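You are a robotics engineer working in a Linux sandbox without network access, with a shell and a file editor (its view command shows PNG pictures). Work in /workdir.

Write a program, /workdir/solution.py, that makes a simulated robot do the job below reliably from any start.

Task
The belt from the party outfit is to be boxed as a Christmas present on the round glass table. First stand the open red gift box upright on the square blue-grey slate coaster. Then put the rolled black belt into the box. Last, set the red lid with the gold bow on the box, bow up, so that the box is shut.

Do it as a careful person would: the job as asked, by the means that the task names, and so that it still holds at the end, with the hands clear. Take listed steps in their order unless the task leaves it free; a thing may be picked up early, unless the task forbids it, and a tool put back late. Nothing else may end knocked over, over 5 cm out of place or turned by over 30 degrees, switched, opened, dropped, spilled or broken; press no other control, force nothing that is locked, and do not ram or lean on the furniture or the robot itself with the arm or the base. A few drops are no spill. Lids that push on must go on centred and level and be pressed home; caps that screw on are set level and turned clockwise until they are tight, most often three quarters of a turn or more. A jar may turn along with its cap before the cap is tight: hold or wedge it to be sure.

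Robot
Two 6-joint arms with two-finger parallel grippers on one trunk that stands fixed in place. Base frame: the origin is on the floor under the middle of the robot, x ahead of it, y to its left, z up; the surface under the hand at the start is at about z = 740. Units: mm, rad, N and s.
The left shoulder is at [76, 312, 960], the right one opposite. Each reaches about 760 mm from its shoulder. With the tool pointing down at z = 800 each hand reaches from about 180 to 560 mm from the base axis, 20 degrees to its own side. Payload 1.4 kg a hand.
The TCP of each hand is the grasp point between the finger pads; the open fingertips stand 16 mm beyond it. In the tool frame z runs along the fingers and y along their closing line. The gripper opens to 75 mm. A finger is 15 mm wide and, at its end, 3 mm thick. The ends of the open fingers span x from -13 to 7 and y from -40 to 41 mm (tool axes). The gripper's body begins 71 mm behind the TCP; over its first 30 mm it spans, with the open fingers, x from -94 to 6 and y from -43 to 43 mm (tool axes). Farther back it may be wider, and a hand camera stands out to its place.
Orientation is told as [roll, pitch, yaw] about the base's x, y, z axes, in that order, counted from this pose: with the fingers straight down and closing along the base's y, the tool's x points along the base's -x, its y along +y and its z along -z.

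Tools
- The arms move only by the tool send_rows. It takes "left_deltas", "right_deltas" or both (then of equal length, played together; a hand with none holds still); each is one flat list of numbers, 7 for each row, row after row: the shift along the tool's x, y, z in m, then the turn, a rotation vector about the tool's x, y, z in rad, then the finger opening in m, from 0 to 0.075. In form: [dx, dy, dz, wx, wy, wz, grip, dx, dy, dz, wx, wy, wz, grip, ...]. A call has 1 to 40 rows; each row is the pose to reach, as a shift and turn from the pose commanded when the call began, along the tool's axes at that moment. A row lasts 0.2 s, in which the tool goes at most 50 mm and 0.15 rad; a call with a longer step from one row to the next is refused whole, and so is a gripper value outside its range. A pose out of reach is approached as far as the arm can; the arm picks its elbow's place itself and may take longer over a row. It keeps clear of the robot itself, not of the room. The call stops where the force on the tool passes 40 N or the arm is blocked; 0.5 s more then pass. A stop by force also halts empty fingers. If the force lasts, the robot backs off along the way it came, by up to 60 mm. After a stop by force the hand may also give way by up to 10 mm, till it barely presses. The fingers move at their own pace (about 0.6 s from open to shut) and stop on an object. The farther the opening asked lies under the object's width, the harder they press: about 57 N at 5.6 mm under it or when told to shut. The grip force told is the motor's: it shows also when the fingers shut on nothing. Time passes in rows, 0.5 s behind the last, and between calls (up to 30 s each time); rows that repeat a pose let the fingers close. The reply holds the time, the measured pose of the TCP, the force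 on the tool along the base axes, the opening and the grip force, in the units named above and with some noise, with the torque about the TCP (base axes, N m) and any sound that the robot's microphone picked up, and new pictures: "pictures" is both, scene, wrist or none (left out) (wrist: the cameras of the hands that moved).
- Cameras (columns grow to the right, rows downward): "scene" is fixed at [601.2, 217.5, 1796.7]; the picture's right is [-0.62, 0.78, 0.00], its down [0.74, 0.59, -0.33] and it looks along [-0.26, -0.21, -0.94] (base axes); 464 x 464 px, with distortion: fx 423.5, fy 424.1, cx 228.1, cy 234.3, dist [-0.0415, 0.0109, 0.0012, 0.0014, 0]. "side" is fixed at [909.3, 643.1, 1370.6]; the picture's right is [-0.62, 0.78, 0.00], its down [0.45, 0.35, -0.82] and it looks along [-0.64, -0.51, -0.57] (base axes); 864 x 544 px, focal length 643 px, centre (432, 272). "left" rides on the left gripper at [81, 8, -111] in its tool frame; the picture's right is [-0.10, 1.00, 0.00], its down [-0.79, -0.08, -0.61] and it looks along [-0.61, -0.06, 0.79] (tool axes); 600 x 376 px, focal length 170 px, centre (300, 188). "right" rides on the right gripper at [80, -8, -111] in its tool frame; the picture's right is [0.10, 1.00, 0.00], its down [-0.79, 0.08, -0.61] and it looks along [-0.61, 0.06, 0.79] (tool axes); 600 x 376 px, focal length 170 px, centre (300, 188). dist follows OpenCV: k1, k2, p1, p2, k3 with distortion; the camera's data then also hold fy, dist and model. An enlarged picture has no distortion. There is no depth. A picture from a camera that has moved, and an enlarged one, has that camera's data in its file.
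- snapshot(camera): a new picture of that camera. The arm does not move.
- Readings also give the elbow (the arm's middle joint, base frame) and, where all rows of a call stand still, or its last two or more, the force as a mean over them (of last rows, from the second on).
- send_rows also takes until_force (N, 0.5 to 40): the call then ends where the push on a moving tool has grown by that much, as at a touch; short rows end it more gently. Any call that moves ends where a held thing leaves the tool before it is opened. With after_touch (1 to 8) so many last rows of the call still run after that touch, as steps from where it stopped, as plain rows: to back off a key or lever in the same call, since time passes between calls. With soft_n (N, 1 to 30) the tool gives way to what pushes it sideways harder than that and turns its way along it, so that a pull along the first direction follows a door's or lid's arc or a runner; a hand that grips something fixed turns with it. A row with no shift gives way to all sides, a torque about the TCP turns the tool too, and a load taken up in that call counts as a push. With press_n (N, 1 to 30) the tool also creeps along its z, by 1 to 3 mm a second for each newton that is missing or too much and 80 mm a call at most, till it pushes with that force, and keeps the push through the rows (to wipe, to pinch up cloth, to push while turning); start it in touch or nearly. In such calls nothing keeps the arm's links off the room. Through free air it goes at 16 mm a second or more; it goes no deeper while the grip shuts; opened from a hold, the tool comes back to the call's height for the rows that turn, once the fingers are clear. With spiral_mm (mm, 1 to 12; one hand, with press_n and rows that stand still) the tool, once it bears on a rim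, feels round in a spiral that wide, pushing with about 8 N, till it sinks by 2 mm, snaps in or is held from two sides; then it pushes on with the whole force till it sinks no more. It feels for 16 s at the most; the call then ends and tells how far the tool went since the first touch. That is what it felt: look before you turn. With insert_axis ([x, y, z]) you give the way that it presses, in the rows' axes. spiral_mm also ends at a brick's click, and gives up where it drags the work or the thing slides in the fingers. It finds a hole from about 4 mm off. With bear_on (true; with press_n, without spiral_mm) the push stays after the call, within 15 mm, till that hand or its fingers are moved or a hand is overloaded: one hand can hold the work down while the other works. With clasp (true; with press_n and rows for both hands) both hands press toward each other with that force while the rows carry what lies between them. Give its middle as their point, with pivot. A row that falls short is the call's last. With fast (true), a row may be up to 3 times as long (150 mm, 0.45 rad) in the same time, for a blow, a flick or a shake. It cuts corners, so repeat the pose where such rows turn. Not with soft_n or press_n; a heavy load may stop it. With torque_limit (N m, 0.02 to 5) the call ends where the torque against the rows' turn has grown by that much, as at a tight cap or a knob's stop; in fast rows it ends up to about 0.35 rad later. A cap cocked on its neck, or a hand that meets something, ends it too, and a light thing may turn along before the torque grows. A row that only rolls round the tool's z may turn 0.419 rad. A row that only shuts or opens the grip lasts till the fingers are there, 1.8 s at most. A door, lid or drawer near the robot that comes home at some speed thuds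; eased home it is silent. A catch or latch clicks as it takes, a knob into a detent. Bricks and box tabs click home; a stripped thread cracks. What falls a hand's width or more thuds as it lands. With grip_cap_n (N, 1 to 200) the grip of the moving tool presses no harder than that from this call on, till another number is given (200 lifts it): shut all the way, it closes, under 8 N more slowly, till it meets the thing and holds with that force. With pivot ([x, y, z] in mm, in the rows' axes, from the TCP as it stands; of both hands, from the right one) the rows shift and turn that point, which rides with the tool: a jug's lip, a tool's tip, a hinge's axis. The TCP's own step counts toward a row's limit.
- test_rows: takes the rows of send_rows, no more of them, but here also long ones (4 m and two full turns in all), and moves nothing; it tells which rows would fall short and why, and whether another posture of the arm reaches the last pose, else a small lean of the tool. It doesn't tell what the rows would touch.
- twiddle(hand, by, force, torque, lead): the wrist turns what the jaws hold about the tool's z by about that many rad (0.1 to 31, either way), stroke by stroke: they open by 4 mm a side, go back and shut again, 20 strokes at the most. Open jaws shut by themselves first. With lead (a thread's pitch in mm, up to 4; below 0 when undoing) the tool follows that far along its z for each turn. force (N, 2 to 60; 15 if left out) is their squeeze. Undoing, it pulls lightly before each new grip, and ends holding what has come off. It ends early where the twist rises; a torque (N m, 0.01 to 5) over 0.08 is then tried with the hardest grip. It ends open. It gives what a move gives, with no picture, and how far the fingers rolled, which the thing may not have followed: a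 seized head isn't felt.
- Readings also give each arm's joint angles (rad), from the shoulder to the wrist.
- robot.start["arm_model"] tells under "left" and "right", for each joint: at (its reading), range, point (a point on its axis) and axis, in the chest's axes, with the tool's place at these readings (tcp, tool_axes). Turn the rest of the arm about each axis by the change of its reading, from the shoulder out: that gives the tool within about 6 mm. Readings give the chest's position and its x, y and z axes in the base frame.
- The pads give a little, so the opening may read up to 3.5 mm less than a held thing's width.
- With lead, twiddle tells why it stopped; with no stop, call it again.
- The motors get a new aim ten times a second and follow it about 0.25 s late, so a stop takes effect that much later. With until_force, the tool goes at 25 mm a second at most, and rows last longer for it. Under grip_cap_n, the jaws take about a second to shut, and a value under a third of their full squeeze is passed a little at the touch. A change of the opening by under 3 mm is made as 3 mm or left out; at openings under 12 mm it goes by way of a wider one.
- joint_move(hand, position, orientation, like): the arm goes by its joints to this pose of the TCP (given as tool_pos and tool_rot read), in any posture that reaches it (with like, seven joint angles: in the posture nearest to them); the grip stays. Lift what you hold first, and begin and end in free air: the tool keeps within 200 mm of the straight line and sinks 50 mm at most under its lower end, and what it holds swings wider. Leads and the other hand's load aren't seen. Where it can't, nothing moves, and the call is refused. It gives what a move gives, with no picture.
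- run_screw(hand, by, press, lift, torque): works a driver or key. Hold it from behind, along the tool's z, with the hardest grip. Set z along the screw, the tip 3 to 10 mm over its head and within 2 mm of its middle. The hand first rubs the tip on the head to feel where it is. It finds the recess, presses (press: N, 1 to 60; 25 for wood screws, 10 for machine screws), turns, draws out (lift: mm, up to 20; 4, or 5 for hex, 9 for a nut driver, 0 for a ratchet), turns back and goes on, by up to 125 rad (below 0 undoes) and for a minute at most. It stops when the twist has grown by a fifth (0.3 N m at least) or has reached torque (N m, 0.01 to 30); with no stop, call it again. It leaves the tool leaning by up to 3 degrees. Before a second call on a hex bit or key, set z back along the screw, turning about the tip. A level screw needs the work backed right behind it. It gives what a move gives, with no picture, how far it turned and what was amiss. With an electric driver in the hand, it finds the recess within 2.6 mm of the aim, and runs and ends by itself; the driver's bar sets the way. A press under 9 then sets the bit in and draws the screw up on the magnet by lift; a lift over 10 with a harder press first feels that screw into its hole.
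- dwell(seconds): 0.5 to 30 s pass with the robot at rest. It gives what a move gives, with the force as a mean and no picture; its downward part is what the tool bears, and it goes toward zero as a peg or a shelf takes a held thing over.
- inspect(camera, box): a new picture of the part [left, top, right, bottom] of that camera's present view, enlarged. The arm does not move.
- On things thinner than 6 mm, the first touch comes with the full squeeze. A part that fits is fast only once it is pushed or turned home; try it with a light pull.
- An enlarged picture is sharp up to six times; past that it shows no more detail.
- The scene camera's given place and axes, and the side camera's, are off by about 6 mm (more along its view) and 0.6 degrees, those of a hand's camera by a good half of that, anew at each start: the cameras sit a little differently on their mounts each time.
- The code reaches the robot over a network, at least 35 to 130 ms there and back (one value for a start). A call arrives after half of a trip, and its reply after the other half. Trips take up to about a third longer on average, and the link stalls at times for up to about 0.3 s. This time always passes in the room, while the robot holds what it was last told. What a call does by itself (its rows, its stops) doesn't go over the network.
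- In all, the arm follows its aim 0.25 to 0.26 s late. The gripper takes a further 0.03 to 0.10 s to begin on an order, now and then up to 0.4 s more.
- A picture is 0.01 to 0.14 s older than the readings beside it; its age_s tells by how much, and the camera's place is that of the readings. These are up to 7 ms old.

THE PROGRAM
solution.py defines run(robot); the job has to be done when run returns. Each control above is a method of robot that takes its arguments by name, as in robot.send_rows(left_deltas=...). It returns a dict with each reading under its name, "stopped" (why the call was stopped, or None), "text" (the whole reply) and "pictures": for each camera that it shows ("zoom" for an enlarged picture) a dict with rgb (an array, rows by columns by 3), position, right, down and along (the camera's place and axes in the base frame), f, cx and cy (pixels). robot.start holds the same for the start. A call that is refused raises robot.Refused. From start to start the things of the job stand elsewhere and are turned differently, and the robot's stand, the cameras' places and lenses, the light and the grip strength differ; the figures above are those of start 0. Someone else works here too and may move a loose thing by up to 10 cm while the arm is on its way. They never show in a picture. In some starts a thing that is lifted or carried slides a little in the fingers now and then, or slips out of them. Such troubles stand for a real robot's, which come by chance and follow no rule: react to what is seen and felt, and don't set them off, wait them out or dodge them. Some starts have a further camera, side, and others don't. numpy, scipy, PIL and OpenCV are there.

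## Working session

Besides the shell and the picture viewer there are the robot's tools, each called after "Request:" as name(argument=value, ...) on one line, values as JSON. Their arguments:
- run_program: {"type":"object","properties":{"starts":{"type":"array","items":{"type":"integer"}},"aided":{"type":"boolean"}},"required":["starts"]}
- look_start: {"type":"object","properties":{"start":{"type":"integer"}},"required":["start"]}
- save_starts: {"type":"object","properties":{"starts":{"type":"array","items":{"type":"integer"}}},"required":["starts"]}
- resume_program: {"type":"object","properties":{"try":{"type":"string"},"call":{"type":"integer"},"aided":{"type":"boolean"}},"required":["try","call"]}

Start 0 reads:
time_s: 0.0
left_tool_pos: [244.6, 478.9, 1025.8]
left_tool_rot: [0.012, 0.0, 0.001]
left_ft_force: [0.0, 0.0, 0.7]
left_ft_torque: [0.04, 0.0, -0.01]
left_grip_width: 75.0
left_finger_force: 0.0
left_joint angles: [-0.658, 0.075, 0.0, 1.566, 1.492, 1.581, -0.656]
left_elbow: [92.1, 324.0, 1223.0]
right_tool_pos: [253.4, -102.4, 1028.5]
right_tool_rot: [0.002, -0.005, 0.003]
right_ft_force: [-0.1, -0.4, 0.3]
right_ft_torque: [-0.01, 0.01, -0.02]
right_grip_width: 75.0
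right_finger_force: 0.1
right_joint angles: [0.696, 0.152, 0.0, 1.466, 1.518, 1.573, 0.693]
right_elbow: [106.1, -262.0, 1221.2]
chest position: [-0.1, -0.1, 960.1]
chest axes: [[1.0, 0.0, 0.0], [0.0, 1.0, 0.0], [0.0, 0.0, 1.0]]
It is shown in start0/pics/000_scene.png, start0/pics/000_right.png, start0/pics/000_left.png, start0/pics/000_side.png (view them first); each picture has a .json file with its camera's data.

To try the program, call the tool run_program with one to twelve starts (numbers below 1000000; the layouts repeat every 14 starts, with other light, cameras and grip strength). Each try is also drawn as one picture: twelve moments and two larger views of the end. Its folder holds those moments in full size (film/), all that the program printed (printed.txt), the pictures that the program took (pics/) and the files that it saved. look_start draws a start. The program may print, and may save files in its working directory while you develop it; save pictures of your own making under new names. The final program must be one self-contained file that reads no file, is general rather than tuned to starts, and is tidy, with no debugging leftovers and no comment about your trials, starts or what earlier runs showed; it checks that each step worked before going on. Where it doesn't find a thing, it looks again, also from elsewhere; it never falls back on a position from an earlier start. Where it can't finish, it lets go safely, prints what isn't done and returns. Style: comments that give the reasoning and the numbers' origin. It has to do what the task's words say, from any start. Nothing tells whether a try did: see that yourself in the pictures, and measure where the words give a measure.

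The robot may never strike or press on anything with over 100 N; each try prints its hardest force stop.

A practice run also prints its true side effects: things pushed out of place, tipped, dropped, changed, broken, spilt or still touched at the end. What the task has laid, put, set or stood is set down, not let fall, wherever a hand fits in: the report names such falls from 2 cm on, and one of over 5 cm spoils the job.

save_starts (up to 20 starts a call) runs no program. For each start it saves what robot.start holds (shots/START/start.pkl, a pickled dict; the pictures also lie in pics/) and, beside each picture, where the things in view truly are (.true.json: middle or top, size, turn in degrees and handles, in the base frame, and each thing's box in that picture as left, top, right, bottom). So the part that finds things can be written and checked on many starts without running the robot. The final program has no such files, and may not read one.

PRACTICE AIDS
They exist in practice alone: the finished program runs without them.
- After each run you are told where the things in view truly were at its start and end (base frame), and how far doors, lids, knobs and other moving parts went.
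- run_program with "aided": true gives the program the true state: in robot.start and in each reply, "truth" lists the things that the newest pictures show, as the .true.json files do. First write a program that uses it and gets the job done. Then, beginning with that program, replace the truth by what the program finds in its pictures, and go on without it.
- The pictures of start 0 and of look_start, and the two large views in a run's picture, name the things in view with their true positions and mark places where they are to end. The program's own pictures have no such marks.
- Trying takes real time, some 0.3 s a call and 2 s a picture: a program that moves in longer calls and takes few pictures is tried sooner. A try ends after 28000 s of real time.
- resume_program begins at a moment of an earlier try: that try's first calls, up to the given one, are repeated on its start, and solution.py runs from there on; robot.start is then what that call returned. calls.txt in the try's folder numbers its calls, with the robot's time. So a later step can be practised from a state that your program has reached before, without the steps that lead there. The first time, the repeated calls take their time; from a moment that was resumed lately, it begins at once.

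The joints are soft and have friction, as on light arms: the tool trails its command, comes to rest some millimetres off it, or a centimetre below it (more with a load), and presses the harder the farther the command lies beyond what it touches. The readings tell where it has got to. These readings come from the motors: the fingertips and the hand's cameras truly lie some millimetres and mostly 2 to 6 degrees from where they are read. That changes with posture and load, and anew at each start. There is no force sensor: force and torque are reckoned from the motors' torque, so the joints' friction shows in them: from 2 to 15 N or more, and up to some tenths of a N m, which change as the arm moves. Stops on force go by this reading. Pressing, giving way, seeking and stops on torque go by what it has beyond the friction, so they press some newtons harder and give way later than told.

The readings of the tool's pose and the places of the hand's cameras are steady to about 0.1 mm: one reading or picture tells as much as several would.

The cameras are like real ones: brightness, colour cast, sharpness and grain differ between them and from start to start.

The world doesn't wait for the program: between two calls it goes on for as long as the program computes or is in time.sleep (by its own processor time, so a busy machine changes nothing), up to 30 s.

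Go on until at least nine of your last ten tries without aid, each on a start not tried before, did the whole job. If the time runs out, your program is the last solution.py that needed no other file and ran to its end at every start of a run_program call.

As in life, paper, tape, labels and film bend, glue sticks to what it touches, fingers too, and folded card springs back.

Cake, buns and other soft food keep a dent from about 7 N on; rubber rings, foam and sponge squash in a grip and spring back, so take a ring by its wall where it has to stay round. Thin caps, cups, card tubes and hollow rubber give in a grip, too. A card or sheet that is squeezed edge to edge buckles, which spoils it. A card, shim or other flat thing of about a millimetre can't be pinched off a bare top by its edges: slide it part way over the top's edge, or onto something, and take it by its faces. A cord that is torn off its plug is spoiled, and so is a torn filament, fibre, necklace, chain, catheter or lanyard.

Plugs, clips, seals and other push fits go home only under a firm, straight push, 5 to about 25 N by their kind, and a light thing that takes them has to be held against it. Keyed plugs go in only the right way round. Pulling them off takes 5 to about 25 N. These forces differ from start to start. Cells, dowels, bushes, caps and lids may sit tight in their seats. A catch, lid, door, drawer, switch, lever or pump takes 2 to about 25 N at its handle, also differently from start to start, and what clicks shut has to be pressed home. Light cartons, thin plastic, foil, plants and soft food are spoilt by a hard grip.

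```bash
cd /workdir; ls -laR . | head -50; for f in start0/pics/*.json; do echo $f; cat $f; echo; done; nproc; python3 -c "import cv2, scipy, numpy; print(cv2.__version__, scipy.__version__, numpy.__version__)"; pip list 2>/dev/null
```

```text
.:
total 16
drwxr-xr-x  4 agent agent 4096 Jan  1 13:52 .
drwxr-xr-x 22 root  root  4096 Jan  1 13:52 ..
drwxr-xr-x  2 agent agent 4096 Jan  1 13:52 pics
drwxr-xr-x  3 agent agent 4096 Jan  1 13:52 start0

./pics:
total 8
drwxr-xr-x 2 agent agent 4096 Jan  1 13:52 .
drwxr-xr-x 4 agent agent 4096 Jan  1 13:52 ..

./start0:
total 12
drwxr-xr-x 3 agent agent 4096 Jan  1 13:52 .
drwxr-xr-x 4 agent agent 4096 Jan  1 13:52 ..
drwxr-xr-x 2 agent agent 4096 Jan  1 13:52 pics

./start0/pics:
total 1472
drwxr-xr-x 2 agent agent   4096 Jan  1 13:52 .
drwxr-xr-x 3 agent agent   4096 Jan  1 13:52 ..
-rw-r--r-- 1 agent agent    196 Jan  1  1970 000_left.json
-rw-r--r-- 1 agent agent 290636 Jan  1  1970 000_left.png
-rw-r--r-- 1 agent agent    197 Jan  1  1970 000_right.json
-rw-r--r-- 1 agent agent 327209 Jan  1  1970 000_right.png
-rw-r--r-- 1 agent agent    273 Jan  1  1970 000_scene.json
-rw-r--r-- 1 agent agent 290495 Jan  1  1970 000_scene.png
-rw-r--r-- 1 agent agent    195 Jan  1  1970 000_side.json
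-rw-r--r-- 1 agent agent 572695 Jan  1  1970 000_side.png
start0/pics/000_left.json
{"position": [164.5, 485.7, 1136.0], "right": [0.0941, 0.9955, 0.0116], "down": [0.7879, -0.0816, 0.6103], "along": [0.6085, -0.0483, -0.7921], "f": 170.5, "cx": 300.0, "cy": 188.0, "age_s": 0.03}
start0/pics/000_right.json
{"position": [172.2, -109.8, 1139.3], "right": [-0.1021, 0.9948, 0.0003], "down": [0.7843, 0.0802, 0.6152], "along": [0.6119, 0.0631, -0.7885], "f": 170.5, "cx": 300.0, "cy": 188.0, "age_s": 0.043}
start0/pics/000_scene.json
{"position": [601.2, 217.5, 1796.7], "right": [-0.6217, 0.7833, 0.0], "down": [0.7385, 0.5862, -0.3333], "along": [-0.261, -0.2072, -0.9428], "f": 423.5, "cx": 228.1, "cy": 234.3, "fy": 424.1, "dist": [-0.0415, 0.0109, 0.0012, 0.0014, 0], "model": "radial", "age_s": 0.033}
start0/pics/000_side.json
{"position": [909.3, 643.1, 1370.6], "right": [-0.621, 0.7838, 0.0], "down": [0.4476, 0.3547, -0.8209], "along": [-0.6434, -0.5098, -0.5711], "f": 643.1, "cx": 432.0, "cy": 272.0, "age_s": 0.024}
2
4.12.0 1.16.1 2.3.5
```

View /workdir/start0/pics/000_scene.png

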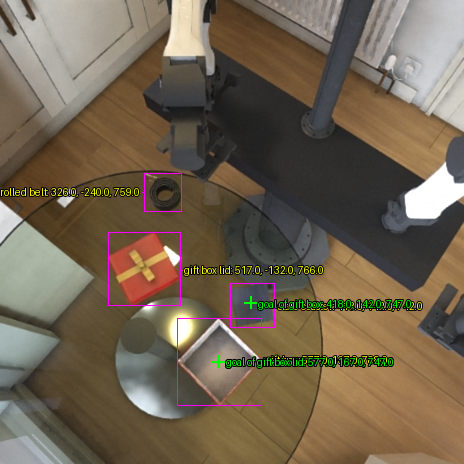

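View /workdir/start0/pics/000_side.png

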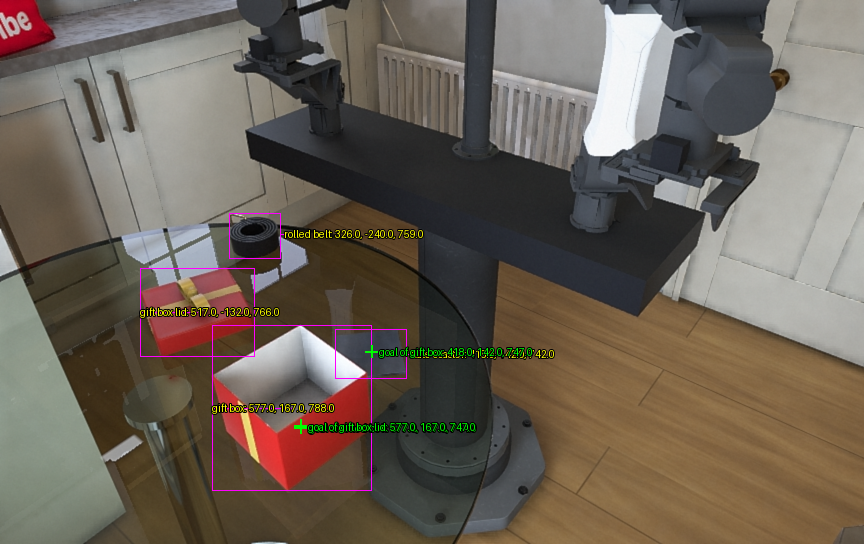

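View /workdir/start0/pics/000_left.png

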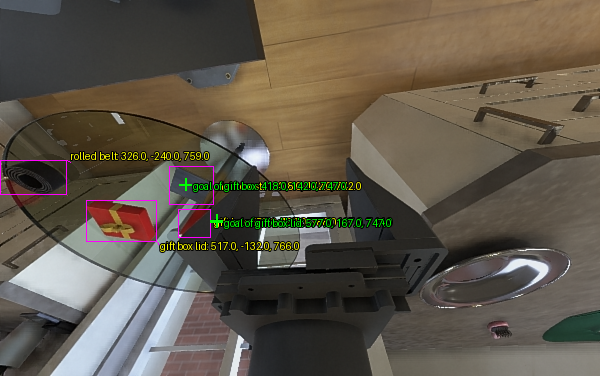

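View /workdir/start0/pics/000_right.png

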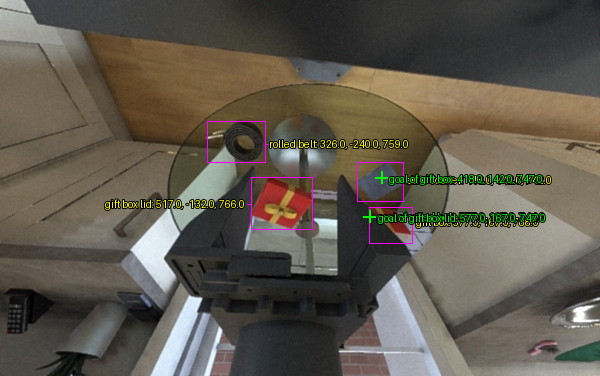

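Request:
save_starts(starts=[0,1,2,3,4,5,6,7,8,9,10,11,12,13,14,15,16,17,18,19])

```text
shots/0: start.pkl, pics/000_scene.true.json, pics/000_right.true.json, pics/000_left.true.json, pics/000_side.true.json
shots/1: start.pkl, pics/000_scene.true.json, pics/000_right.true.json, pics/000_left.true.json, pics/000_side.true.json
shots/2: start.pkl, pics/000_scene.true.json, pics/000_right.true.json, pics/000_left.true.json, pics/000_side.true.json
shots/3: start.pkl, pics/000_scene.true.json, pics/000_right.true.json, pics/000_left.true.json, pics/000_side.true.json
shots/4: start.pkl, pics/000_scene.true.json, pics/000_right.true.json, pics/000_left.true.json, pics/000_side.true.json
shots/5: start.pkl, pics/000_scene.true.json, pics/000_right.true.json, pics/000_left.true.json, pics/000_side.true.json
shots/6: start.pkl, pics/000_scene.true.json, pics/000_right.true.json, pics/000_left.true.json, pics/000_side.true.json
shots/7: start.pkl, pics/000_scene.true.json, pics/000_right.true.json, pics/000_left.true.json, pics/000_side.true.json
shots/8: start.pkl, pics/000_scene.true.json, pics/000_right.true.json, pics/000_left.true.json, pics/000_side.true.json
shots/9: start.pkl, pics/000_scene.true.json, pics/000_right.true.json, pics/000_left.true.json, pics/000_side.true.json
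shots/10: start.pkl, pics/000_scene.true.json, pics/000_right.true.json, pics/000_left.true.json, pics/000_side.true.json
shots/11: start.pkl, pics/000_scene.true.json, pics/000_right.true.json, pics/000_left.true.json, pics/000_side.true.json
shots/12: start.pkl, pics/000_scene.true.json, pics/000_right.true.json, pics/000_left.true.json, pics/000_side.true.json
shots/13: start.pkl, pics/000_scene.true.json, pics/000_right.true.json, pics/000_left.true.json, pics/000_side.true.json
shots/14: start.pkl, pics/000_scene.true.json, pics/000_right.true.json, pics/000_left.true.json, pics/000_side.true.json
shots/15: start.pkl, pics/000_scene.true.json, pics/000_right.true.json, pics/000_left.true.json, pics/000_side.true.json
shots/16: start.pkl, pics/000_scene.true.json, pics/000_right.true.json, pics/000_left.true.json, pics/000_side.true.json
shots/17: start.pkl, pics/000_scene.true.json, pics/000_right.true.json, pics/000_left.true.json, pics/000_side.true.json
shots/18: start.pkl, pics/000_scene.true.json, pics/000_right.true.json, pics/000_left.true.json, pics/000_side.true.json
shots/19: start.pkl, pics/000_scene.true.json, pics/000_right.true.json, pics/000_left.true.json, pics/000_side.true.json
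```

```bash
cd /workdir; ls shots/0/pics; cat shots/0/pics/000_scene.true.json; echo; python3 -c "
import pickle
s=pickle.load(open('shots/0/start.pkl','rb'))
for k,v in s.items():
    if k=='pictures':
        for c,p in v.items(): print(c,{a:(b.shape if a=='rgb' else b) for a,b in p.items()})
    else: print(k,repr(v))
"
```

```text
000_left.json
000_left.png
000_left.true.json
000_right.json
000_right.png
000_right.true.json
000_scene.json
000_scene.png
000_scene.true.json
000_side.json
000_side.png
000_side.true.json
{"time_s": 0.0, "things": [{"name": "gift box", "centre": [577.0, 167.0, 788.0], "size": [131.0, 131.0, 97.0], "yaw": -95.0, "tilt": 0, "foot_top_z": [740.0, 837.0], "box": [177, 318, 261, 405]}, {"name": "slate coaster", "centre": [418.0, 142.0, 742.0], "size": [95.0, 95.0, 4.0], "yaw": -42.0, "tilt": 0, "foot_top_z": [740.0, 744.0], "box": [230, 283, 274, 327]}, {"name": "rolled belt", "centre": [326.0, -240.0, 759.0], "size": [124.0, 86.0, 38.0], "yaw": -99.0, "tilt": 1, "foot_top_z": [739.0, 778.0], "box": [144, 173, 181, 211]}, {"name": "gift box", "top": [577.0, 167.0, 744.0], "size": [124.0, 124.0], "yaw": -95.0}, {"name": "gift box lid", "centre": [517.0, -132.0, 766.0], "size": [139.0, 139.0, 52.0], "yaw": 68.0, "tilt": 0, "foot_top_z": [740.0, 792.0], "box": [108, 232, 180, 305]}]}
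stopped None
text 'time_s: 0.0\nleft_tool_pos: [244.6, 478.9, 1025.8]\nleft_tool_rot: [0.012, 0.0, 0.001]\nleft_ft_force: [0.0, 0.0, 0.7]\nleft_ft_torque: [0.04, 0.0, -0.01]\nleft_grip_width: 75.0\nleft_finger_force: 0.0\nleft_joint angles: [-0.658, 0.075, 0.0, 1.566, 1.492, 1.581, -0.656]\nleft_elbow: [92.1, 324.0, 1223.0]\nright_tool_pos: [253.4, -102.4, 1028.5]\nright_tool_rot: [0.002, -0.005, 0.003]\nright_ft_force: [-0.1, -0.4, 0.3]\nright_ft_torque: [-0.01, 0.01, -0.02]\nright_grip_width: 75.0\nright_finger_force: 0.1\nright_joint angles: [0.696, 0.152, 0.0, 1.466, 1.518, 1.573, 0.693]\nright_elbow: [106.1, -262.0, 1221.2]\nchest position: [-0.1, -0.1, 960.1]\nchest axes: [[1.0, 0.0, 0.0], [0.0, 1.0, 0.0], [0.0, 0.0, 1.0]]'
time_s 0.0
left_tool_pos [244.6, 478.9, 1025.8]
left_tool_rot [0.012, 0.0, 0.001]
left_ft_force [0.0, 0.0, 0.7]
left_ft_torque [0.04, 0.0, -0.01]
left_grip_width 75.0
left_finger_force 0.0
left_joint angles [-0.658, 0.075, 0.0, 1.566, 1.492, 1.581, -0.656]
left_elbow [92.1, 324.0, 1223.0]
right_tool_pos [253.4, -102.4, 1028.5]
right_tool_rot [0.002, -0.005, 0.003]
right_ft_force [-0.1, -0.4, 0.3]
right_ft_torque [-0.01, 0.01, -0.02]
right_grip_width 75.0
right_finger_force 0.1
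right_joint angles [0.696, 0.152, 0.0, 1.466, 1.518, 1.573, 0.693]
right_elbow [106.1, -262.0, 1221.2]
chest position [-0.1, -0.1, 960.1]
chest axes [[1.0, 0.0, 0.0], [0.0, 1.0, 0.0], [0.0, 0.0, 1.0]]
scene {'position': array([ 601.2,  217.5, 1796.7]), 'right': array([-0.6217,  0.7833,  0.    ]), 'down': array([ 0.7385,  0.5862, -0.3333]), 'along': array([-0.261 , -0.2072, -0.9428]), 'f': 423.5, 'cx': 228.1, 'cy': 234.3, 'fy': 424.1, 'dist': array([-0.0415,  0.0109,  0.0012,  0.0014,  0.    ]), 'model': 'radial', 'age_s': 0.033, 'rgb': (464, 464, 3)}
right {'position': array([ 172.2, -109.8, 1139.3]), 'right': array([-1.021e-01,  9.948e-01,  3.000e-04]), 'down': array([0.7843, 0.0802, 0.6152]), 'along': array([ 0.6119,  0.0631, -0.7885]), 'f': 170.5, 'cx': 300.0, 'cy': 188.0, 'age_s': 0.043, 'rgb': (376, 600, 3)}
left {'position': array([ 164.5,  485.7, 1136. ]), 'right': array([0.0941, 0.9955, 0.0116]), 'down': array([ 0.7879, -0.0816,  0.6103]), 'along': array([ 0.6085, -0.0483, -0.7921]), 'f': 170.5, 'cx': 300.0, 'cy': 188.0, 'age_s': 0.03, 'rgb': (376, 600, 3)}
side {'position': array([ 909.3,  643.1, 1370.6]), 'right': array([-0.621 ,  0.7838,  0.    ]), 'down': array([ 0.4476,  0.3547, -0.8209]), 'along': array([-0.6434, -0.5098, -0.5711]), 'f': 643.1, 'cx': 432.0, 'cy': 272.0, 'age_s': 0.024, 'rgb': (544, 864, 3)}
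arm_model {'left': {'at': [-0.65816, 0.07522, 0.0, 1.56591, 1.49278, 1.58074, -0.65589], 'range': [[-2.58309, 3.01942], [-1.53589, 2.05949], [0.0, 0.0], [0.03491, 3.05433], [-1.53589, 1.53589], [0.03491, 3.10669], [-2.05949, 2.05949]], 'point': [[60.0, 300.0, -40.9], [75.8, 312.2, 0.0], [75.8, 312.2, 0.0], [91.5, 324.3, 263.3], [288.2, 476.4, 305.9], [319.9, 500.9, 232.2], [288.6, 477.2, 196.6]], 'axis': [[0.0, 0.0, -1.0], [-0.6117, 0.7911, 0.0], [0.0, 0.0, 0.0], [-0.6117, 0.7911, 0.0], [-0.6117, 0.7911, 0.0], [0.7911, 0.6117, 0.0078], [-0.0001, -0.0126, 0.9999]], 'slides': [False, False, False, False, False, False, False], 'tcp': [244.6, 478.8, 65.6], 'tool_axes': [[-1.0, -0.0023, -0.0001], [-0.0023, 0.9999, 0.0126], [0.0001, 0.0126, -0.9999]]}, 'right': {'at': [0.69586, 0.15219, 0.0, 1.46625, 1.51809, 1.57272, 0.69202], 'range': [[-2.58309, 3.01942], [-1.53589, 2.05949], [0.0, 0.0], [0.03491, 3.05433], [-1.53589, 1.53589], [0.03491, 3.10669], [-2.05949, 2.05949]], 'point': [[60.0, -300.0, -40.9], [75.3, -287.2, 0.0], [75.3, -287.2, 0.0], [106.1, -261.5, 260.9], [296.1, -102.8, 309.2], [326.7, -77.3, 235.4], [296.6, -102.5, 199.9]], 'axis': [[0.0, 0.0, 1.0], [-0.641, 0.7675, 0.0], [0.0, 0.0, 0.0], [-0.641, 0.7675, 0.0], [-0.641, 0.7675, 0.0], [-0.7675, -0.641, -0.0052], [0.0052, 0.0018, -1.0]], 'slides': [False, False, False, False, False, False, False], 'tcp': [253.3, -102.5, 68.7], 'tool_axes': [[-1.0, -0.0037, -0.0053], [-0.0038, 1.0, 0.0018], [0.0052, 0.0018, -1.0]]}}
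```

Request:
save_starts(starts=[20,21,22,23,24,25,26,27,28,29,30,31,32,33,34,35,36,37,38,39])

```text
shots/20: start.pkl, pics/000_scene.true.json, pics/000_right.true.json, pics/000_left.true.json, pics/000_side.true.json
shots/21: start.pkl, pics/000_scene.true.json, pics/000_right.true.json, pics/000_left.true.json, pics/000_side.true.json
shots/22: start.pkl, pics/000_scene.true.json, pics/000_right.true.json, pics/000_left.true.json, pics/000_side.true.json
shots/23: start.pkl, pics/000_scene.true.json, pics/000_right.true.json, pics/000_left.true.json, pics/000_side.true.json
shots/24: start.pkl, pics/000_scene.true.json, pics/000_right.true.json, pics/000_left.true.json, pics/000_side.true.json
shots/25: start.pkl, pics/000_scene.true.json, pics/000_right.true.json, pics/000_left.true.json, pics/000_side.true.json
shots/26: start.pkl, pics/000_scene.true.json, pics/000_right.true.json, pics/000_left.true.json, pics/000_side.true.json
shots/27: start.pkl, pics/000_scene.true.json, pics/000_right.true.json, pics/000_left.true.json, pics/000_side.true.json
shots/28: start.pkl, pics/000_scene.true.json, pics/000_right.true.json, pics/000_left.true.json, pics/000_side.true.json
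shots/29: start.pkl, pics/000_scene.true.json, pics/000_right.true.json, pics/000_left.true.json, pics/000_side.true.json
shots/30: start.pkl, pics/000_scene.true.json, pics/000_right.true.json, pics/000_left.true.json, pics/000_side.true.json
shots/31: start.pkl, pics/000_scene.true.json, pics/000_right.true.json, pics/000_left.true.json, pics/000_side.true.json
shots/32: start.pkl, pics/000_scene.true.json, pics/000_right.true.json, pics/000_left.true.json, pics/000_side.true.json
shots/33: start.pkl, pics/000_scene.true.json, pics/000_right.true.json, pics/000_left.true.json, pics/000_side.true.json
shots/34: start.pkl, pics/000_scene.true.json, pics/000_right.true.json, pics/000_left.true.json, pics/000_side.true.json
shots/35: start.pkl, pics/000_scene.true.json, pics/000_right.true.json, pics/000_left.true.json, pics/000_side.true.json
shots/36: start.pkl, pics/000_scene.true.json, pics/000_right.true.json, pics/000_left.true.json, pics/000_side.true.json
shots/37: start.pkl, pics/000_scene.true.json, pics/000_right.true.json, pics/000_left.true.json, pics/000_side.true.json
shots/38: start.pkl, pics/000_scene.true.json, pics/000_right.true.json, pics/000_left.true.json, pics/000_side.true.json
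shots/39: start.pkl, pics/000_scene.true.json, pics/000_right.true.json, pics/000_left.true.json, pics/000_side.true.json
```

```bash
cd /workdir; cat > /tmp/ls.py <<'E'
import pickle, json, glob, numpy as np
for i in range(40):
    s=pickle.load(open(f'shots/{i}/start.pkl','rb'))
    th={}
    for f in glob.glob(f'shots/{i}/pics/*.true.json'):
        for t in json.load(open(f))['things']:
            if 'centre' in t: th[t['name']]=t
    print(i, list(s['pictures']), 'L',s['left_tool_pos'],'R',s['right_tool_pos'], s['chest position'], 'cam', s['pictures']['scene']['position'], s['pictures']['scene']['f'], s['pictures']['scene']['rgb'].shape)
    for n,t in sorted(th.items()): print('     ',n,t['centre'],t['size'],t['yaw'],t['tilt'],t['foot_top_z'])
E
python3 /tmp/ls.py
```

```text
0 ['scene', 'right', 'left', 'side'] L [244.6, 478.9, 1025.8] R [253.4, -102.4, 1028.5] [-0.1, -0.1, 960.1] cam [ 601.2  217.5 1796.7] 423.5 (464, 464, 3)
      gift box [577.0, 167.0, 788.0] [131.0, 131.0, 97.0] -95.0 0 [740.0, 837.0]
      gift box lid [517.0, -132.0, 766.0] [139.0, 139.0, 52.0] 68.0 0 [740.0, 792.0]
      rolled belt [326.0, -240.0, 759.0] [124.0, 86.0, 38.0] -99.0 1 [739.0, 778.0]
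      slate coaster [418.0, 142.0, 742.0] [95.0, 95.0, 4.0] -42.0 0 [740.0, 744.0]
1 ['scene', 'right', 'left', 'side'] L [229.8, 494.2, 1027.0] R [396.2, -300.5, 884.6] [0.1, -0.1, 959.8] cam [ 340.   239.7 1827.3] 537.2 (464, 464, 3)
      gift box [549.0, 232.0, 788.0] [131.0, 131.0, 97.0] 158.0 0 [740.0, 837.0]
      gift box lid [631.0, -112.0, 766.0] [139.0, 139.0, 52.0] -24.0 0 [740.0, 792.0]
      rolled belt [428.0, -119.0, 759.0] [124.0, 86.0, 38.0] 116.0 1 [739.0, 778.0]
      slate coaster [361.0, 90.0, 742.0] [95.0, 95.0, 4.0] 49.0 0 [740.0, 744.0]
2 ['scene', 'right', 'left', 'side'] L [234.5, 490.0, 1029.4] R [397.9, -302.2, 884.0] [-0.0, -0.1, 959.9] cam [ 326.7  -47.8 1866.7] 390.3 (464, 464, 3)
      gift box [580.0, 236.0, 788.0] [131.0, 131.0, 97.0] 127.0 0 [740.0, 837.0]
      gift box lid [701.0, -30.0, 766.0] [139.0, 139.0, 52.0] -139.0 0 [740.0, 792.0]
      rolled belt [467.0, -235.0, 759.0] [124.0, 86.0, 38.0] -113.0 1 [739.0, 778.0]
      slate coaster [463.0, 52.0, 742.0] [95.0, 95.0, 4.0] 61.0 0 [740.0, 744.0]
3 ['scene', 'right', 'left', 'side'] L [242.8, 479.7, 1026.5] R [254.8, -99.0, 1028.4] [0.2, -0.0, 960.0] cam [ 511.8  213.6 1817.5] 534.5 (464, 464, 3)
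      gift box [456.0, 216.0, 788.0] [131.0, 131.0, 97.0] 112.0 0 [740.0, 837.0]
      gift box lid [641.0, -91.0, 766.0] [139.0, 139.0, 52.0] 110.0 0 [740.0, 792.0]
      rolled belt [416.0, -244.0, 759.0] [124.0, 86.0, 38.0] 72.0 1 [739.0, 778.0]
      slate coaster [301.0, -16.0, 742.0] [95.0, 95.0, 4.0] 33.0 0 [740.0, 744.0]
4 ['scene', 'right', 'left', 'side'] L [285.7, 170.5, 1028.3] R [397.3, -297.5, 884.4] [0.1, 0.0, 959.9] cam [ 220.5  -93.3 1788.7] 437.9 (464, 464, 3)
      gift box [500.0, 133.0, 788.0] [131.0, 131.0, 97.0] -152.0 0 [740.0, 837.0]
      gift box lid [554.0, -98.0, 766.0] [139.0, 139.0, 52.0] 101.0 0 [740.0, 792.0]
      grey power bank [752.0, -556.0, 914.0] [68.0, 84.0, 9.0] -94.0 0 [910.0, 919.0]
      rolled belt [319.0, -249.0, 759.0] [124.0, 86.0, 38.0] -101.0 1 [739.0, 778.0]
      slate coaster [339.0, 179.0, 742.0] [95.0, 95.0, 4.0] 36.0 0 [740.0, 744.0]
5 ['scene', 'right', 'left', 'side'] L [244.0, 483.6, 1025.8] R [257.1, -95.4, 1028.9] [0.1, 0.1, 960.2] cam [ 519.8 -212.6 2150.5] 592.6 (464, 464, 3)
      gift box [560.0, 175.0, 788.0] [131.0, 131.0, 97.0] 89.0 0 [740.0, 837.0]
      gift box lid [574.0, -32.0, 766.0] [139.0, 139.0, 52.0] 45.0 0 [740.0, 792.0]
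      rolled belt [419.0, -248.0, 759.0] [124.0, 86.0, 38.0] -164.0 1 [739.0, 778.0]
      slate coaster [419.0, 77.0, 742.0] [95.0, 95.0, 4.0] -86.0 0 [740.0, 744.0]
6 ['scene', 'right', 'left', 'side'] L [247.3, 476.0, 1026.7] R [252.5, -105.0, 1028.2] [-0.2, 0.0, 959.9] cam [ 550.6  -48.4 2181.9] 592.6 (464, 464, 3)
      gift box [479.0, 196.0, 788.0] [131.0, 131.0, 97.0] 126.0 0 [740.0, 837.0]
      gift box lid [567.0, -147.0, 766.0] [139.0, 139.0, 52.0] -173.0 0 [740.0, 792.0]
      rolled belt [294.0, -220.0, 759.0] [124.0, 86.0, 38.0] -7.0 1 [739.0, 778.0]
      slate coaster [354.0, -11.0, 742.0] [95.0, 95.0, 4.0] 106.0 0 [740.0, 744.0]
7 ['scene', 'right', 'left', 'side'] L [300.5, 254.1, 1027.6] R [401.6, -299.7, 890.4] [-0.1, 0.0, 960.1] cam [  70.     3.3 1775.4] 475.9 (464, 464, 3)
      gift box [531.0, 282.0, 788.0] [131.0, 131.0, 97.0] -20.0 0 [740.0, 837.0]
      gift box lid [624.0, 31.0, 766.0] [139.0, 139.0, 52.0] -180.0 0 [740.0, 792.0]
      rolled belt [421.0, -210.0, 759.0] [124.0, 86.0, 38.0] -172.0 1 [739.0, 778.0]
      slate coaster [354.0, 168.0, 742.0] [95.0, 95.0, 4.0] -102.0 0 [740.0, 744.0]
8 ['scene', 'right', 'left', 'side'] L [280.3, 183.0, 1027.8] R [261.3, -81.5, 1027.0] [0.0, -0.0, 959.9] cam [ 459.4 -373.4 2114.9] 592.6 (464, 464, 3)
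      gift box [682.0, 201.0, 788.0] [131.0, 131.0, 97.0] -56.0 0 [740.0, 837.0]
      gift box lid [654.0, -1.0, 766.0] [139.0, 139.0, 52.0] -172.0 0 [740.0, 792.0]
      rolled belt [427.0, -122.0, 759.0] [124.0, 86.0, 38.0] -126.0 1 [739.0, 778.0]
      slate coaster [383.0, 243.0, 742.0] [95.0, 95.0, 4.0] 55.0 0 [740.0, 744.0]
9 ['scene', 'right', 'left', 'side'] L [229.3, 496.2, 1026.5] R [397.1, -299.7, 884.3] [-0.0, -0.1, 959.9] cam [ 218.5  352.7 1796.1] 495.1 (464, 464, 3)
      gift box [533.0, 193.0, 788.0] [131.0, 131.0, 97.0] 0.0 0 [740.0, 837.0]
      gift box lid [578.0, -28.0, 766.0] [139.0, 139.0, 52.0] -52.0 0 [740.0, 792.0]
      rolled belt [330.0, -200.0, 759.0] [124.0, 86.0, 38.0] 152.0 1 [739.0, 778.0]
      slate coaster [325.0, 185.0, 742.0] [95.0, 95.0, 4.0] 168.0 0 [740.0, 744.0]
10 ['scene', 'right', 'left', 'side'] L [294.8, 165.4, 1029.1] R [259.4, -80.6, 1027.4] [0.2, 0.0, 960.1] cam [ 424.6 -266.7 1774.4] 427.8 (464, 464, 3)
      gift box [612.0, 170.0, 788.0] [131.0, 131.0, 97.0] 56.0 0 [740.0, 837.0]
      gift box lid [727.0, -45.0, 766.0] [139.0, 139.0, 52.0] -148.0 0 [740.0, 792.0]
      rolled belt [378.0, -206.0, 759.0] [124.0, 86.0, 38.0] -47.0 1 [739.0, 778.0]
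      slate coaster [416.0, 126.0, 742.0] [95.0, 95.0, 4.0] 0.0 0 [740.0, 744.0]
11 ['scene', 'right', 'left', 'side'] L [303.1, 249.3, 1027.5] R [397.8, -299.7, 884.3] [-0.1, -0.2, 959.9] cam [ 542.   230.5 1755.2] 457.7 (464, 464, 3)
      gift box [548.0, 157.0, 788.0] [131.0, 131.0, 97.0] -104.0 0 [740.0, 837.0]
      gift box lid [564.0, -37.0, 766.0] [139.0, 139.0, 52.0] 174.0 0 [740.0, 792.0]
      rolled belt [379.0, -110.0, 759.0] [124.0, 86.0, 38.0] -152.0 1 [739.0, 778.0]
      slate coaster [359.0, 209.0, 742.0] [95.0, 95.0, 4.0] 102.0 0 [740.0, 744.0]
12 ['scene', 'right', 'left', 'side'] L [287.8, 170.7, 1028.2] R [252.0, -106.8, 1028.2] [0.1, -0.2, 960.2] cam [ 612.5 -204.5 1847.3] 500.4 (464, 464, 3)
      gift box [695.0, 159.0, 788.0] [131.0, 131.0, 97.0] -29.0 0 [740.0, 837.0]
      gift box lid [525.0, -152.0, 766.0] [139.0, 139.0, 52.0] -86.0 0 [740.0, 792.0]
      rolled belt [321.0, -220.0, 759.0] [124.0, 86.0, 38.0] 89.0 1 [739.0, 778.0]
      slate coaster [386.0, 128.0, 742.0] [95.0, 95.0, 4.0] -21.0 0 [740.0, 744.0]
13 ['scene', 'right', 'left', 'side'] L [285.3, 173.6, 1028.2] R [253.6, -98.5, 1028.6] [-0.1, 0.1, 960.0] cam [ 613.  -315.  1790.9] 406.9 (464, 464, 3)
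      gift box [675.0, 183.0, 788.0] [131.0, 131.0, 97.0] -84.0 0 [740.0, 837.0]
      gift box lid [576.0, -214.0, 766.0] [139.0, 139.0, 52.0] -137.0 0 [740.0, 792.0]
      rolled belt [417.0, -225.0, 759.0] [124.0, 86.0, 38.0] 85.0 1 [739.0, 778.0]
      slate coaster [461.0, 133.0, 742.0] [95.0, 95.0, 4.0] 21.0 0 [740.0, 744.0]
14 ['scene', 'right', 'left', 'side'] L [247.1, 482.0, 1026.6] R [398.3, -302.5, 884.7] [-0.0, -0.2, 960.0] cam [  85.8  -55.5 1784.3] 386.8 (464, 464, 3)
      gift box [577.0, 167.0, 788.0] [131.0, 131.0, 97.0] -95.0 0 [740.0, 837.0]
      gift box lid [517.0, -132.0, 766.0] [139.0, 139.0, 52.0] 68.0 0 [740.0, 792.0]
      rolled belt [326.0, -240.0, 759.0] [124.0, 86.0, 38.0] -99.0 1 [739.0, 778.0]
      slate coaster [418.0, 142.0, 742.0] [95.0, 95.0, 4.0] -42.0 0 [740.0, 744.0]
15 ['scene', 'right', 'left', 'side'] L [315.1, 237.3, 1028.4] R [396.2, -301.7, 884.2] [0.0, 0.1, 960.0] cam [ 181.2 -247.8 1753.1] 473.6 (464, 464, 3)
      gift box [549.0, 232.0, 788.0] [131.0, 131.0, 97.0] 158.0 0 [740.0, 837.0]
      gift box lid [631.0, -112.0, 766.0] [139.0, 139.0, 52.0] -24.0 0 [740.0, 792.0]
      rolled belt [428.0, -119.0, 759.0] [124.0, 86.0, 38.0] 116.0 1 [739.0, 778.0]
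      slate coaster [361.0, 90.0, 742.0] [95.0, 95.0, 4.0] 49.0 0 [740.0, 744.0]
16 ['scene', 'right', 'left', 'side'] L [235.7, 490.7, 1026.5] R [259.2, -87.2, 1028.0] [-0.1, -0.2, 960.1] cam [ 626.  -146.5 1854.9] 459.3 (464, 464, 3)
      gift box [580.0, 236.0, 788.0] [131.0, 131.0, 97.0] 127.0 0 [740.0, 837.0]
      gift box lid [701.0, -30.0, 766.0] [139.0, 139.0, 52.0] -139.0 0 [740.0, 792.0]
      rolled belt [467.0, -236.0, 759.0] [124.0, 86.0, 38.0] -114.0 1 [739.0, 778.0]
      slate coaster [463.0, 52.0, 742.0] [95.0, 95.0, 4.0] 60.0 0 [740.0, 744.0]
17 ['scene', 'right', 'left', 'side'] L [244.9, 482.9, 1027.2] R [258.1, -90.5, 1028.5] [0.0, -0.2, 959.9] cam [ 663.7   78.5 1794.1] 389.4 (464, 464, 3)
      gift box [456.0, 216.0, 788.0] [131.0, 131.0, 97.0] 112.0 0 [740.0, 837.0]
      gift box lid [641.0, -91.0, 766.0] [139.0, 139.0, 52.0] 110.0 0 [740.0, 792.0]
      rolled belt [416.0, -244.0, 759.0] [124.0, 86.0, 38.0] 72.0 1 [739.0, 778.0]
      slate coaster [301.0, -16.0, 742.0] [95.0, 95.0, 4.0] 33.0 0 [740.0, 744.0]
18 ['scene', 'right', 'left', 'side'] L [277.9, 187.2, 1027.7] R [397.4, -297.6, 884.4] [0.0, 0.1, 960.0] cam [4.802e+02 7.000e-01 1.791e+03] 494.0 (464, 464, 3)
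      gift box [500.0, 133.0, 788.0] [131.0, 131.0, 97.0] -152.0 0 [740.0, 837.0]
      gift box lid [554.0, -98.0, 766.0] [139.0, 139.0, 52.0] 101.0 0 [740.0, 792.0]
      grey power bank [752.0, -556.0, 914.0] [68.0, 84.0, 9.0] -94.0 0 [910.0, 919.0]
      rolled belt [319.0, -249.0, 759.0] [124.0, 86.0, 38.0] -101.0 1 [739.0, 778.0]
      slate coaster [339.0, 179.0, 742.0] [95.0, 95.0, 4.0] 36.0 0 [740.0, 744.0]
19 ['scene', 'right', 'left', 'side'] L [244.5, 483.2, 1027.5] R [261.3, -85.7, 1028.7] [0.0, -0.0, 960.0] cam [ 535.5 -179.1 1792.6] 442.2 (464, 464, 3)
      gift box [560.0, 175.0, 788.0] [131.0, 131.0, 97.0] 89.0 0 [740.0, 837.0]
      gift box lid [574.0, -32.0, 766.0] [139.0, 139.0, 52.0] 45.0 0 [740.0, 792.0]
      rolled belt [418.0, -248.0, 759.0] [124.0, 86.0, 38.0] -164.0 1 [739.0, 778.0]
      slate coaster [419.0, 77.0, 742.0] [95.0, 95.0, 4.0] -86.0 0 [740.0, 744.0]
20 ['scene', 'right', 'left', 'side'] L [250.0, 479.2, 1026.9] R [262.2, -78.5, 1026.6] [-0.1, -0.0, 959.9] cam [ 108.1   17.6 1827.3] 325.4 (464, 464, 3)
      gift box [479.0, 196.0, 788.0] [131.0, 131.0, 97.0] 126.0 0 [740.0, 837.0]
      gift box lid [567.0, -147.0, 766.0] [139.0, 139.0, 52.0] -173.0 0 [740.0, 792.0]
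      rolled belt [294.0, -220.0, 759.0] [124.0, 86.0, 38.0] -7.0 1 [739.0, 778.0]
      slate coaster [354.0, -11.0, 742.0] [95.0, 95.0, 4.0] 106.0 0 [740.0, 744.0]
21 ['scene', 'right', 'left', 'side'] L [207.8, 506.7, 1025.7] R [401.4, -299.5, 890.4] [0.0, -0.1, 960.0] cam [ 451.4  271.  1840.6] 424.2 (464, 464, 3)
      gift box [531.0, 282.0, 788.0] [131.0, 131.0, 97.0] -20.0 0 [740.0, 837.0]
      gift box lid [624.0, 31.0, 766.0] [139.0, 139.0, 52.0] -180.0 0 [740.0, 792.0]
      rolled belt [421.0, -210.0, 759.0] [124.0, 86.0, 38.0] -172.0 1 [739.0, 778.0]
      slate coaster [354.0, 168.0, 742.0] [95.0, 95.0, 4.0] -102.0 0 [740.0, 744.0]
22 ['scene', 'right', 'left', 'side'] L [282.0, 175.4, 1028.4] R [393.8, -302.8, 884.7] [0.1, 0.0, 960.0] cam [ 608.8  188.9 1839.7] 430.1 (464, 464, 3)
      gift box [682.0, 201.0, 788.0] [131.0, 131.0, 97.0] -56.0 0 [740.0, 837.0]
      gift box lid [654.0, -1.0, 766.0] [139.0, 139.0, 52.0] -172.0 0 [740.0, 792.0]
      rolled belt [427.0, -121.0, 759.0] [124.0, 86.0, 38.0] -125.0 1 [739.0, 778.0]
      slate coaster [383.0, 243.0, 742.0] [95.0, 95.0, 4.0] 55.0 0 [740.0, 744.0]
23 ['scene', 'right', 'left', 'side'] L [308.8, 246.0, 1028.3] R [396.9, -300.8, 884.7] [-0.1, 0.3, 960.0] cam [ 303.8  -62.5 1805.9] 387.6 (464, 464, 3)
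      gift box [533.0, 193.0, 788.0] [131.0, 131.0, 97.0] 0.0 0 [740.0, 837.0]
      gift box lid [578.0, -28.0, 766.0] [139.0, 139.0, 52.0] -52.0 0 [740.0, 792.0]
      rolled belt [330.0, -200.0, 759.0] [124.0, 86.0, 38.0] 152.0 1 [739.0, 778.0]
      slate coaster [325.0, 185.0, 742.0] [95.0, 95.0, 4.0] 168.0 0 [740.0, 744.0]
24 ['scene', 'right', 'left', 'side'] L [246.6, 487.5, 1027.5] R [256.7, -95.1, 1028.5] [-0.1, -0.1, 960.1] cam [ 378.    85.8 1872.3] 397.7 (464, 464, 3)
      gift box [612.0, 170.0, 788.0] [131.0, 131.0, 97.0] 56.0 0 [740.0, 837.0]
      gift box lid [727.0, -45.0, 766.0] [139.0, 139.0, 52.0] -148.0 0 [740.0, 792.0]
      rolled belt [378.0, -206.0, 759.0] [124.0, 86.0, 38.0] -47.0 1 [739.0, 778.0]
      slate coaster [416.0, 126.0, 742.0] [95.0, 95.0, 4.0] 0.0 0 [740.0, 744.0]
25 ['scene', 'right', 'left', 'side'] L [282.8, 176.0, 1027.4] R [398.5, -301.3, 884.7] [-0.1, -0.1, 960.1] cam [ 310.7 -184.1 1790.7] 478.2 (464, 464, 3)
      gift box [548.0, 157.0, 788.0] [131.0, 131.0, 97.0] -104.0 0 [740.0, 837.0]
      gift box lid [564.0, -37.0, 766.0] [139.0, 139.0, 52.0] 174.0 0 [740.0, 792.0]
      rolled belt [379.0, -110.0, 759.0] [124.0, 86.0, 38.0] -152.0 1 [739.0, 778.0]
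      slate coaster [359.0, 209.0, 742.0] [95.0, 95.0, 4.0] 102.0 0 [740.0, 744.0]
26 ['scene', 'right', 'left', 'side'] L [250.4, 473.5, 1024.9] R [253.4, -104.0, 1028.6] [-0.1, 0.1, 960.0] cam [ 696.6   27.  1856.5] 428.3 (464, 464, 3)
      gift box [695.0, 159.0, 788.0] [131.0, 131.0, 97.0] -29.0 0 [740.0, 837.0]
      gift box lid [525.0, -152.0, 766.0] [139.0, 139.0, 52.0] -86.0 0 [740.0, 792.0]
      rolled belt [321.0, -220.0, 759.0] [124.0, 86.0, 38.0] 89.0 1 [739.0, 778.0]
      slate coaster [386.0, 128.0, 742.0] [95.0, 95.0, 4.0] -21.0 0 [740.0, 744.0]
27 ['scene', 'right', 'left', 'side'] L [299.6, 149.4, 1028.2] R [254.3, -100.5, 1028.4] [0.1, 0.1, 959.8] cam [ 666.9   92.7 1818.7] 416.0 (464, 464, 3)
      gift box [675.0, 183.0, 788.0] [131.0, 131.0, 97.0] -84.0 0 [740.0, 837.0]
      gift box lid [576.0, -214.0, 766.0] [139.0, 139.0, 52.0] -136.0 0 [740.0, 792.0]
      rolled belt [417.0, -225.0, 759.0] [124.0, 86.0, 38.0] 85.0 1 [739.0, 778.0]
      slate coaster [461.0, 133.0, 742.0] [95.0, 95.0, 4.0] 21.0 0 [740.0, 744.0]
28 ['scene', 'right', 'left', 'side'] L [276.2, 188.8, 1028.0] R [253.7, -101.1, 1028.6] [-0.0, 0.1, 960.1] cam [ 308.6 -144.7 1833.8] 502.7 (464, 464, 3)
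      gift box [577.0, 167.0, 788.0] [131.0, 131.0, 97.0] -95.0 0 [740.0, 837.0]
      gift box lid [517.0, -132.0, 766.0] [139.0, 139.0, 52.0] 68.0 0 [740.0, 792.0]
      rolled belt [326.0, -240.0, 759.0] [124.0, 86.0, 38.0] -99.0 1 [739.0, 778.0]
      slate coaster [418.0, 142.0, 742.0] [95.0, 95.0, 4.0] -42.0 0 [740.0, 744.0]
29 ['scene', 'right', 'left', 'side'] L [309.4, 246.6, 1028.5] R [396.4, -302.9, 884.3] [-0.0, -0.0, 960.1] cam [ 355.5   67.5 1822.2] 480.1 (464, 464, 3)
      gift box [549.0, 232.0, 788.0] [131.0, 131.0, 97.0] 158.0 0 [740.0, 837.0]
      gift box lid [631.0, -112.0, 766.0] [139.0, 139.0, 52.0] -24.0 0 [740.0, 792.0]
      rolled belt [428.0, -119.0, 759.0] [124.0, 86.0, 38.0] 116.0 1 [739.0, 778.0]
      slate coaster [361.0, 90.0, 742.0] [95.0, 95.0, 4.0] 49.0 0 [740.0, 744.0]
30 ['scene', 'right', 'left', 'side'] L [236.0, 490.9, 1026.9] R [397.4, -300.0, 884.0] [0.0, 0.1, 960.1] cam [ 611.9  -46.6 1877.6] 462.2 (464, 464, 3)
      gift box [580.0, 236.0, 788.0] [131.0, 131.0, 97.0] 127.0 0 [740.0, 837.0]
      gift box lid [701.0, -30.0, 766.0] [139.0, 139.0, 52.0] -139.0 0 [740.0, 792.0]
      rolled belt [467.0, -235.0, 759.0] [124.0, 86.0, 38.0] -113.0 1 [739.0, 778.0]
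      slate coaster [463.0, 52.0, 742.0] [95.0, 95.0, 4.0] 61.0 0 [740.0, 744.0]
31 ['scene', 'right', 'left', 'side'] L [242.8, 480.2, 1027.1] R [398.0, -302.8, 884.6] [-0.1, 0.2, 960.1] cam [ 192.2  235.6 1799.4] 505.2 (464, 464, 3)
      gift box [456.0, 216.0, 788.0] [131.0, 131.0, 97.0] 112.0 0 [740.0, 837.0]
      gift box lid [641.0, -91.0, 766.0] [139.0, 139.0, 52.0] 110.0 0 [740.0, 792.0]
      rolled belt [416.0, -244.0, 759.0] [124.0, 86.0, 38.0] 72.0 1 [739.0, 778.0]
      slate coaster [301.0, -16.0, 742.0] [95.0, 95.0, 4.0] 33.0 0 [740.0, 744.0]
32 ['scene', 'right', 'left', 'side'] L [288.3, 169.8, 1028.2] R [258.9, -89.1, 1028.2] [-0.1, -0.2, 959.8] cam [ 349.7 -150.7 1793.5] 571.6 (464, 464, 3)
      gift box [500.0, 133.0, 788.0] [131.0, 131.0, 97.0] -152.0 0 [740.0, 837.0]
      gift box lid [554.0, -98.0, 766.0] [139.0, 139.0, 52.0] 101.0 0 [740.0, 792.0]
      rolled belt [319.0, -250.0, 759.0] [124.0, 86.0, 38.0] -101.0 1 [739.0, 778.0]
      slate coaster [339.0, 179.0, 742.0] [95.0, 95.0, 4.0] 36.0 0 [740.0, 744.0]
33 ['scene', 'right', 'left', 'side'] L [241.9, 479.5, 1025.6] R [265.2, -74.1, 1027.0] [0.1, -0.1, 960.2] cam [ 472.1  -39.6 1831. ] 427.4 (464, 464, 3)
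      gift box [560.0, 175.0, 788.0] [131.0, 131.0, 97.0] 89.0 0 [740.0, 837.0]
      gift box lid [574.0, -32.0, 766.0] [139.0, 139.0, 52.0] 45.0 0 [740.0, 792.0]
      rolled belt [418.0, -248.0, 759.0] [124.0, 86.0, 38.0] -164.0 1 [739.0, 778.0]
      slate coaster [419.0, 77.0, 742.0] [95.0, 95.0, 4.0] -86.0 0 [740.0, 744.0]
34 ['scene', 'right', 'left', 'side'] L [249.7, 479.6, 1027.1] R [393.8, -297.7, 883.8] [0.0, -0.1, 960.0] cam [ 120.6 -142.4 1792.5] 397.6 (464, 464, 3)
      gift box [479.0, 196.0, 788.0] [131.0, 131.0, 97.0] 126.0 0 [740.0, 837.0]
      gift box lid [567.0, -147.0, 766.0] [139.0, 139.0, 52.0] -173.0 0 [740.0, 792.0]
      grey power bank [752.0, -506.0, 914.0] [68.0, 84.0, 9.0] -94.0 0 [910.0, 919.0]
      rolled belt [294.0, -220.0, 759.0] [124.0, 86.0, 38.0] -7.0 1 [739.0, 778.0]
      slate coaster [354.0, -11.0, 742.0] [95.0, 95.0, 4.0] 106.0 0 [740.0, 744.0]
35 ['scene', 'right', 'left', 'side'] L [209.6, 508.5, 1029.0] R [400.3, -300.7, 889.6] [-0.0, -0.1, 959.9] cam [ 568.8  271.3 1827.7] 421.8 (464, 464, 3)
      gift box [531.0, 282.0, 788.0] [131.0, 131.0, 97.0] -20.0 0 [740.0, 837.0]
      gift box lid [624.0, 31.0, 766.0] [139.0, 139.0, 52.0] -180.0 0 [740.0, 792.0]
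      rolled belt [421.0, -210.0, 759.0] [124.0, 86.0, 38.0] -172.0 1 [739.0, 778.0]
      slate coaster [354.0, 168.0, 742.0] [95.0, 95.0, 4.0] -102.0 0 [740.0, 744.0]
36 ['scene', 'right', 'left', 'side'] L [283.2, 176.9, 1028.0] R [393.6, -299.9, 884.3] [0.0, 0.1, 960.1] cam [ 606.6   42.6 1857.4] 516.2 (464, 464, 3)
      gift box [682.0, 201.0, 788.0] [131.0, 131.0, 97.0] -56.0 0 [740.0, 837.0]
      gift box lid [654.0, -1.0, 766.0] [139.0, 139.0, 52.0] -172.0 0 [740.0, 792.0]
      rolled belt [427.0, -121.0, 759.0] [124.0, 86.0, 38.0] -125.0 1 [739.0, 778.0]
      slate coaster [383.0, 243.0, 742.0] [95.0, 95.0, 4.0] 55.0 0 [740.0, 744.0]
37 ['scene', 'right', 'left', 'side'] L [318.2, 233.5, 1028.2] R [397.0, -301.4, 884.4] [-0.0, -0.0, 959.9] cam [ 249.5 -126.  1794.1] 416.0 (464, 464, 3)
      gift box [533.0, 193.0, 788.0] [131.0, 131.0, 97.0] 0.0 0 [740.0, 837.0]
      gift box lid [578.0, -28.0, 766.0] [139.0, 139.0, 52.0] -52.0 0 [740.0, 792.0]
      rolled belt [330.0, -200.0, 759.0] [124.0, 86.0, 38.0] 152.0 1 [739.0, 778.0]
      slate coaster [325.0, 185.0, 742.0] [95.0, 95.0, 4.0] 168.0 0 [740.0, 744.0]
38 ['scene', 'right', 'left', 'side'] L [296.0, 166.2, 1028.7] R [257.4, -93.1, 1028.2] [-0.0, -0.3, 960.1] cam [ 634.9 -116.  1792.3] 453.9 (464, 464, 3)
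      gift box [612.0, 170.0, 788.0] [131.0, 131.0, 97.0] 56.0 0 [740.0, 837.0]
      gift box lid [727.0, -45.0, 766.0] [139.0, 139.0, 52.0] -148.0 0 [740.0, 792.0]
      rolled belt [378.0, -206.0, 759.0] [124.0, 86.0, 38.0] -47.0 1 [739.0, 778.0]
      slate coaster [416.0, 126.0, 742.0] [95.0, 95.0, 4.0] 0.0 0 [740.0, 744.0]
39 ['scene', 'right', 'left', 'side'] L [282.2, 175.2, 1027.6] R [262.3, -77.7, 1027.4] [-0.1, -0.1, 960.1] cam [ 450.1 -183.4 1739.1] 584.3 (464, 464, 3)
      gift box [548.0, 157.0, 788.0] [131.0, 131.0, 97.0] -104.0 0 [740.0, 837.0]
      gift box lid [564.0, -37.0, 766.0] [139.0, 139.0, 52.0] 174.0 0 [740.0, 792.0]
      rolled belt [379.0, -110.0, 759.0] [124.0, 86.0, 38.0] -152.0 1 [739.0, 778.0]
      slate coaster [359.0, 209.0, 742.0] [95.0, 95.0, 4.0] 102.0 0 [740.0, 744.0]
```

```bash
cd /workdir; mkdir -p dev view; cat > dev/montage.py <<'E'
import pickle, numpy as np, cv2, sys
def mont(ims, cols):
    h=max(i.shape[0] for i in ims); w=max(i.shape[1] for i in ims)
    rows=(len(ims)+cols-1)//cols
    M=np.zeros((rows*h,cols*w,3),np.uint8)
    for k,i in enumerate(ims):
        M[k//cols*h:k//cols*h+i.shape[0],k%cols*w:k%cols*w+i.shape[1]]=i
    return M
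def save(p,im): cv2.imwrite(p,im[...,::-1])
if __name__=='__main__':
    for a in (0,12):
        ims=[]
        for i in range(a,a+12):
            s=pickle.load(open(f'shots/{i}/start.pkl','rb'))
            im=s['pictures']['scene']['rgb'].copy(); cv2.putText(im,str(i),(5,20),0,0.7,(255,255,0),2); ims.append(im)
        save(f'view/scene{a}.png',mont(ims,4))
    ims=[]
    for i in range(6):
        s=pickle.load(open(f'shots/{i}/start.pkl','rb'))
        ims.append(s['pictures']['side']['rgb'])
    save('view/side0.png',mont(ims,2))
E
python3 dev/montage.py
```

```text
(no output)
```

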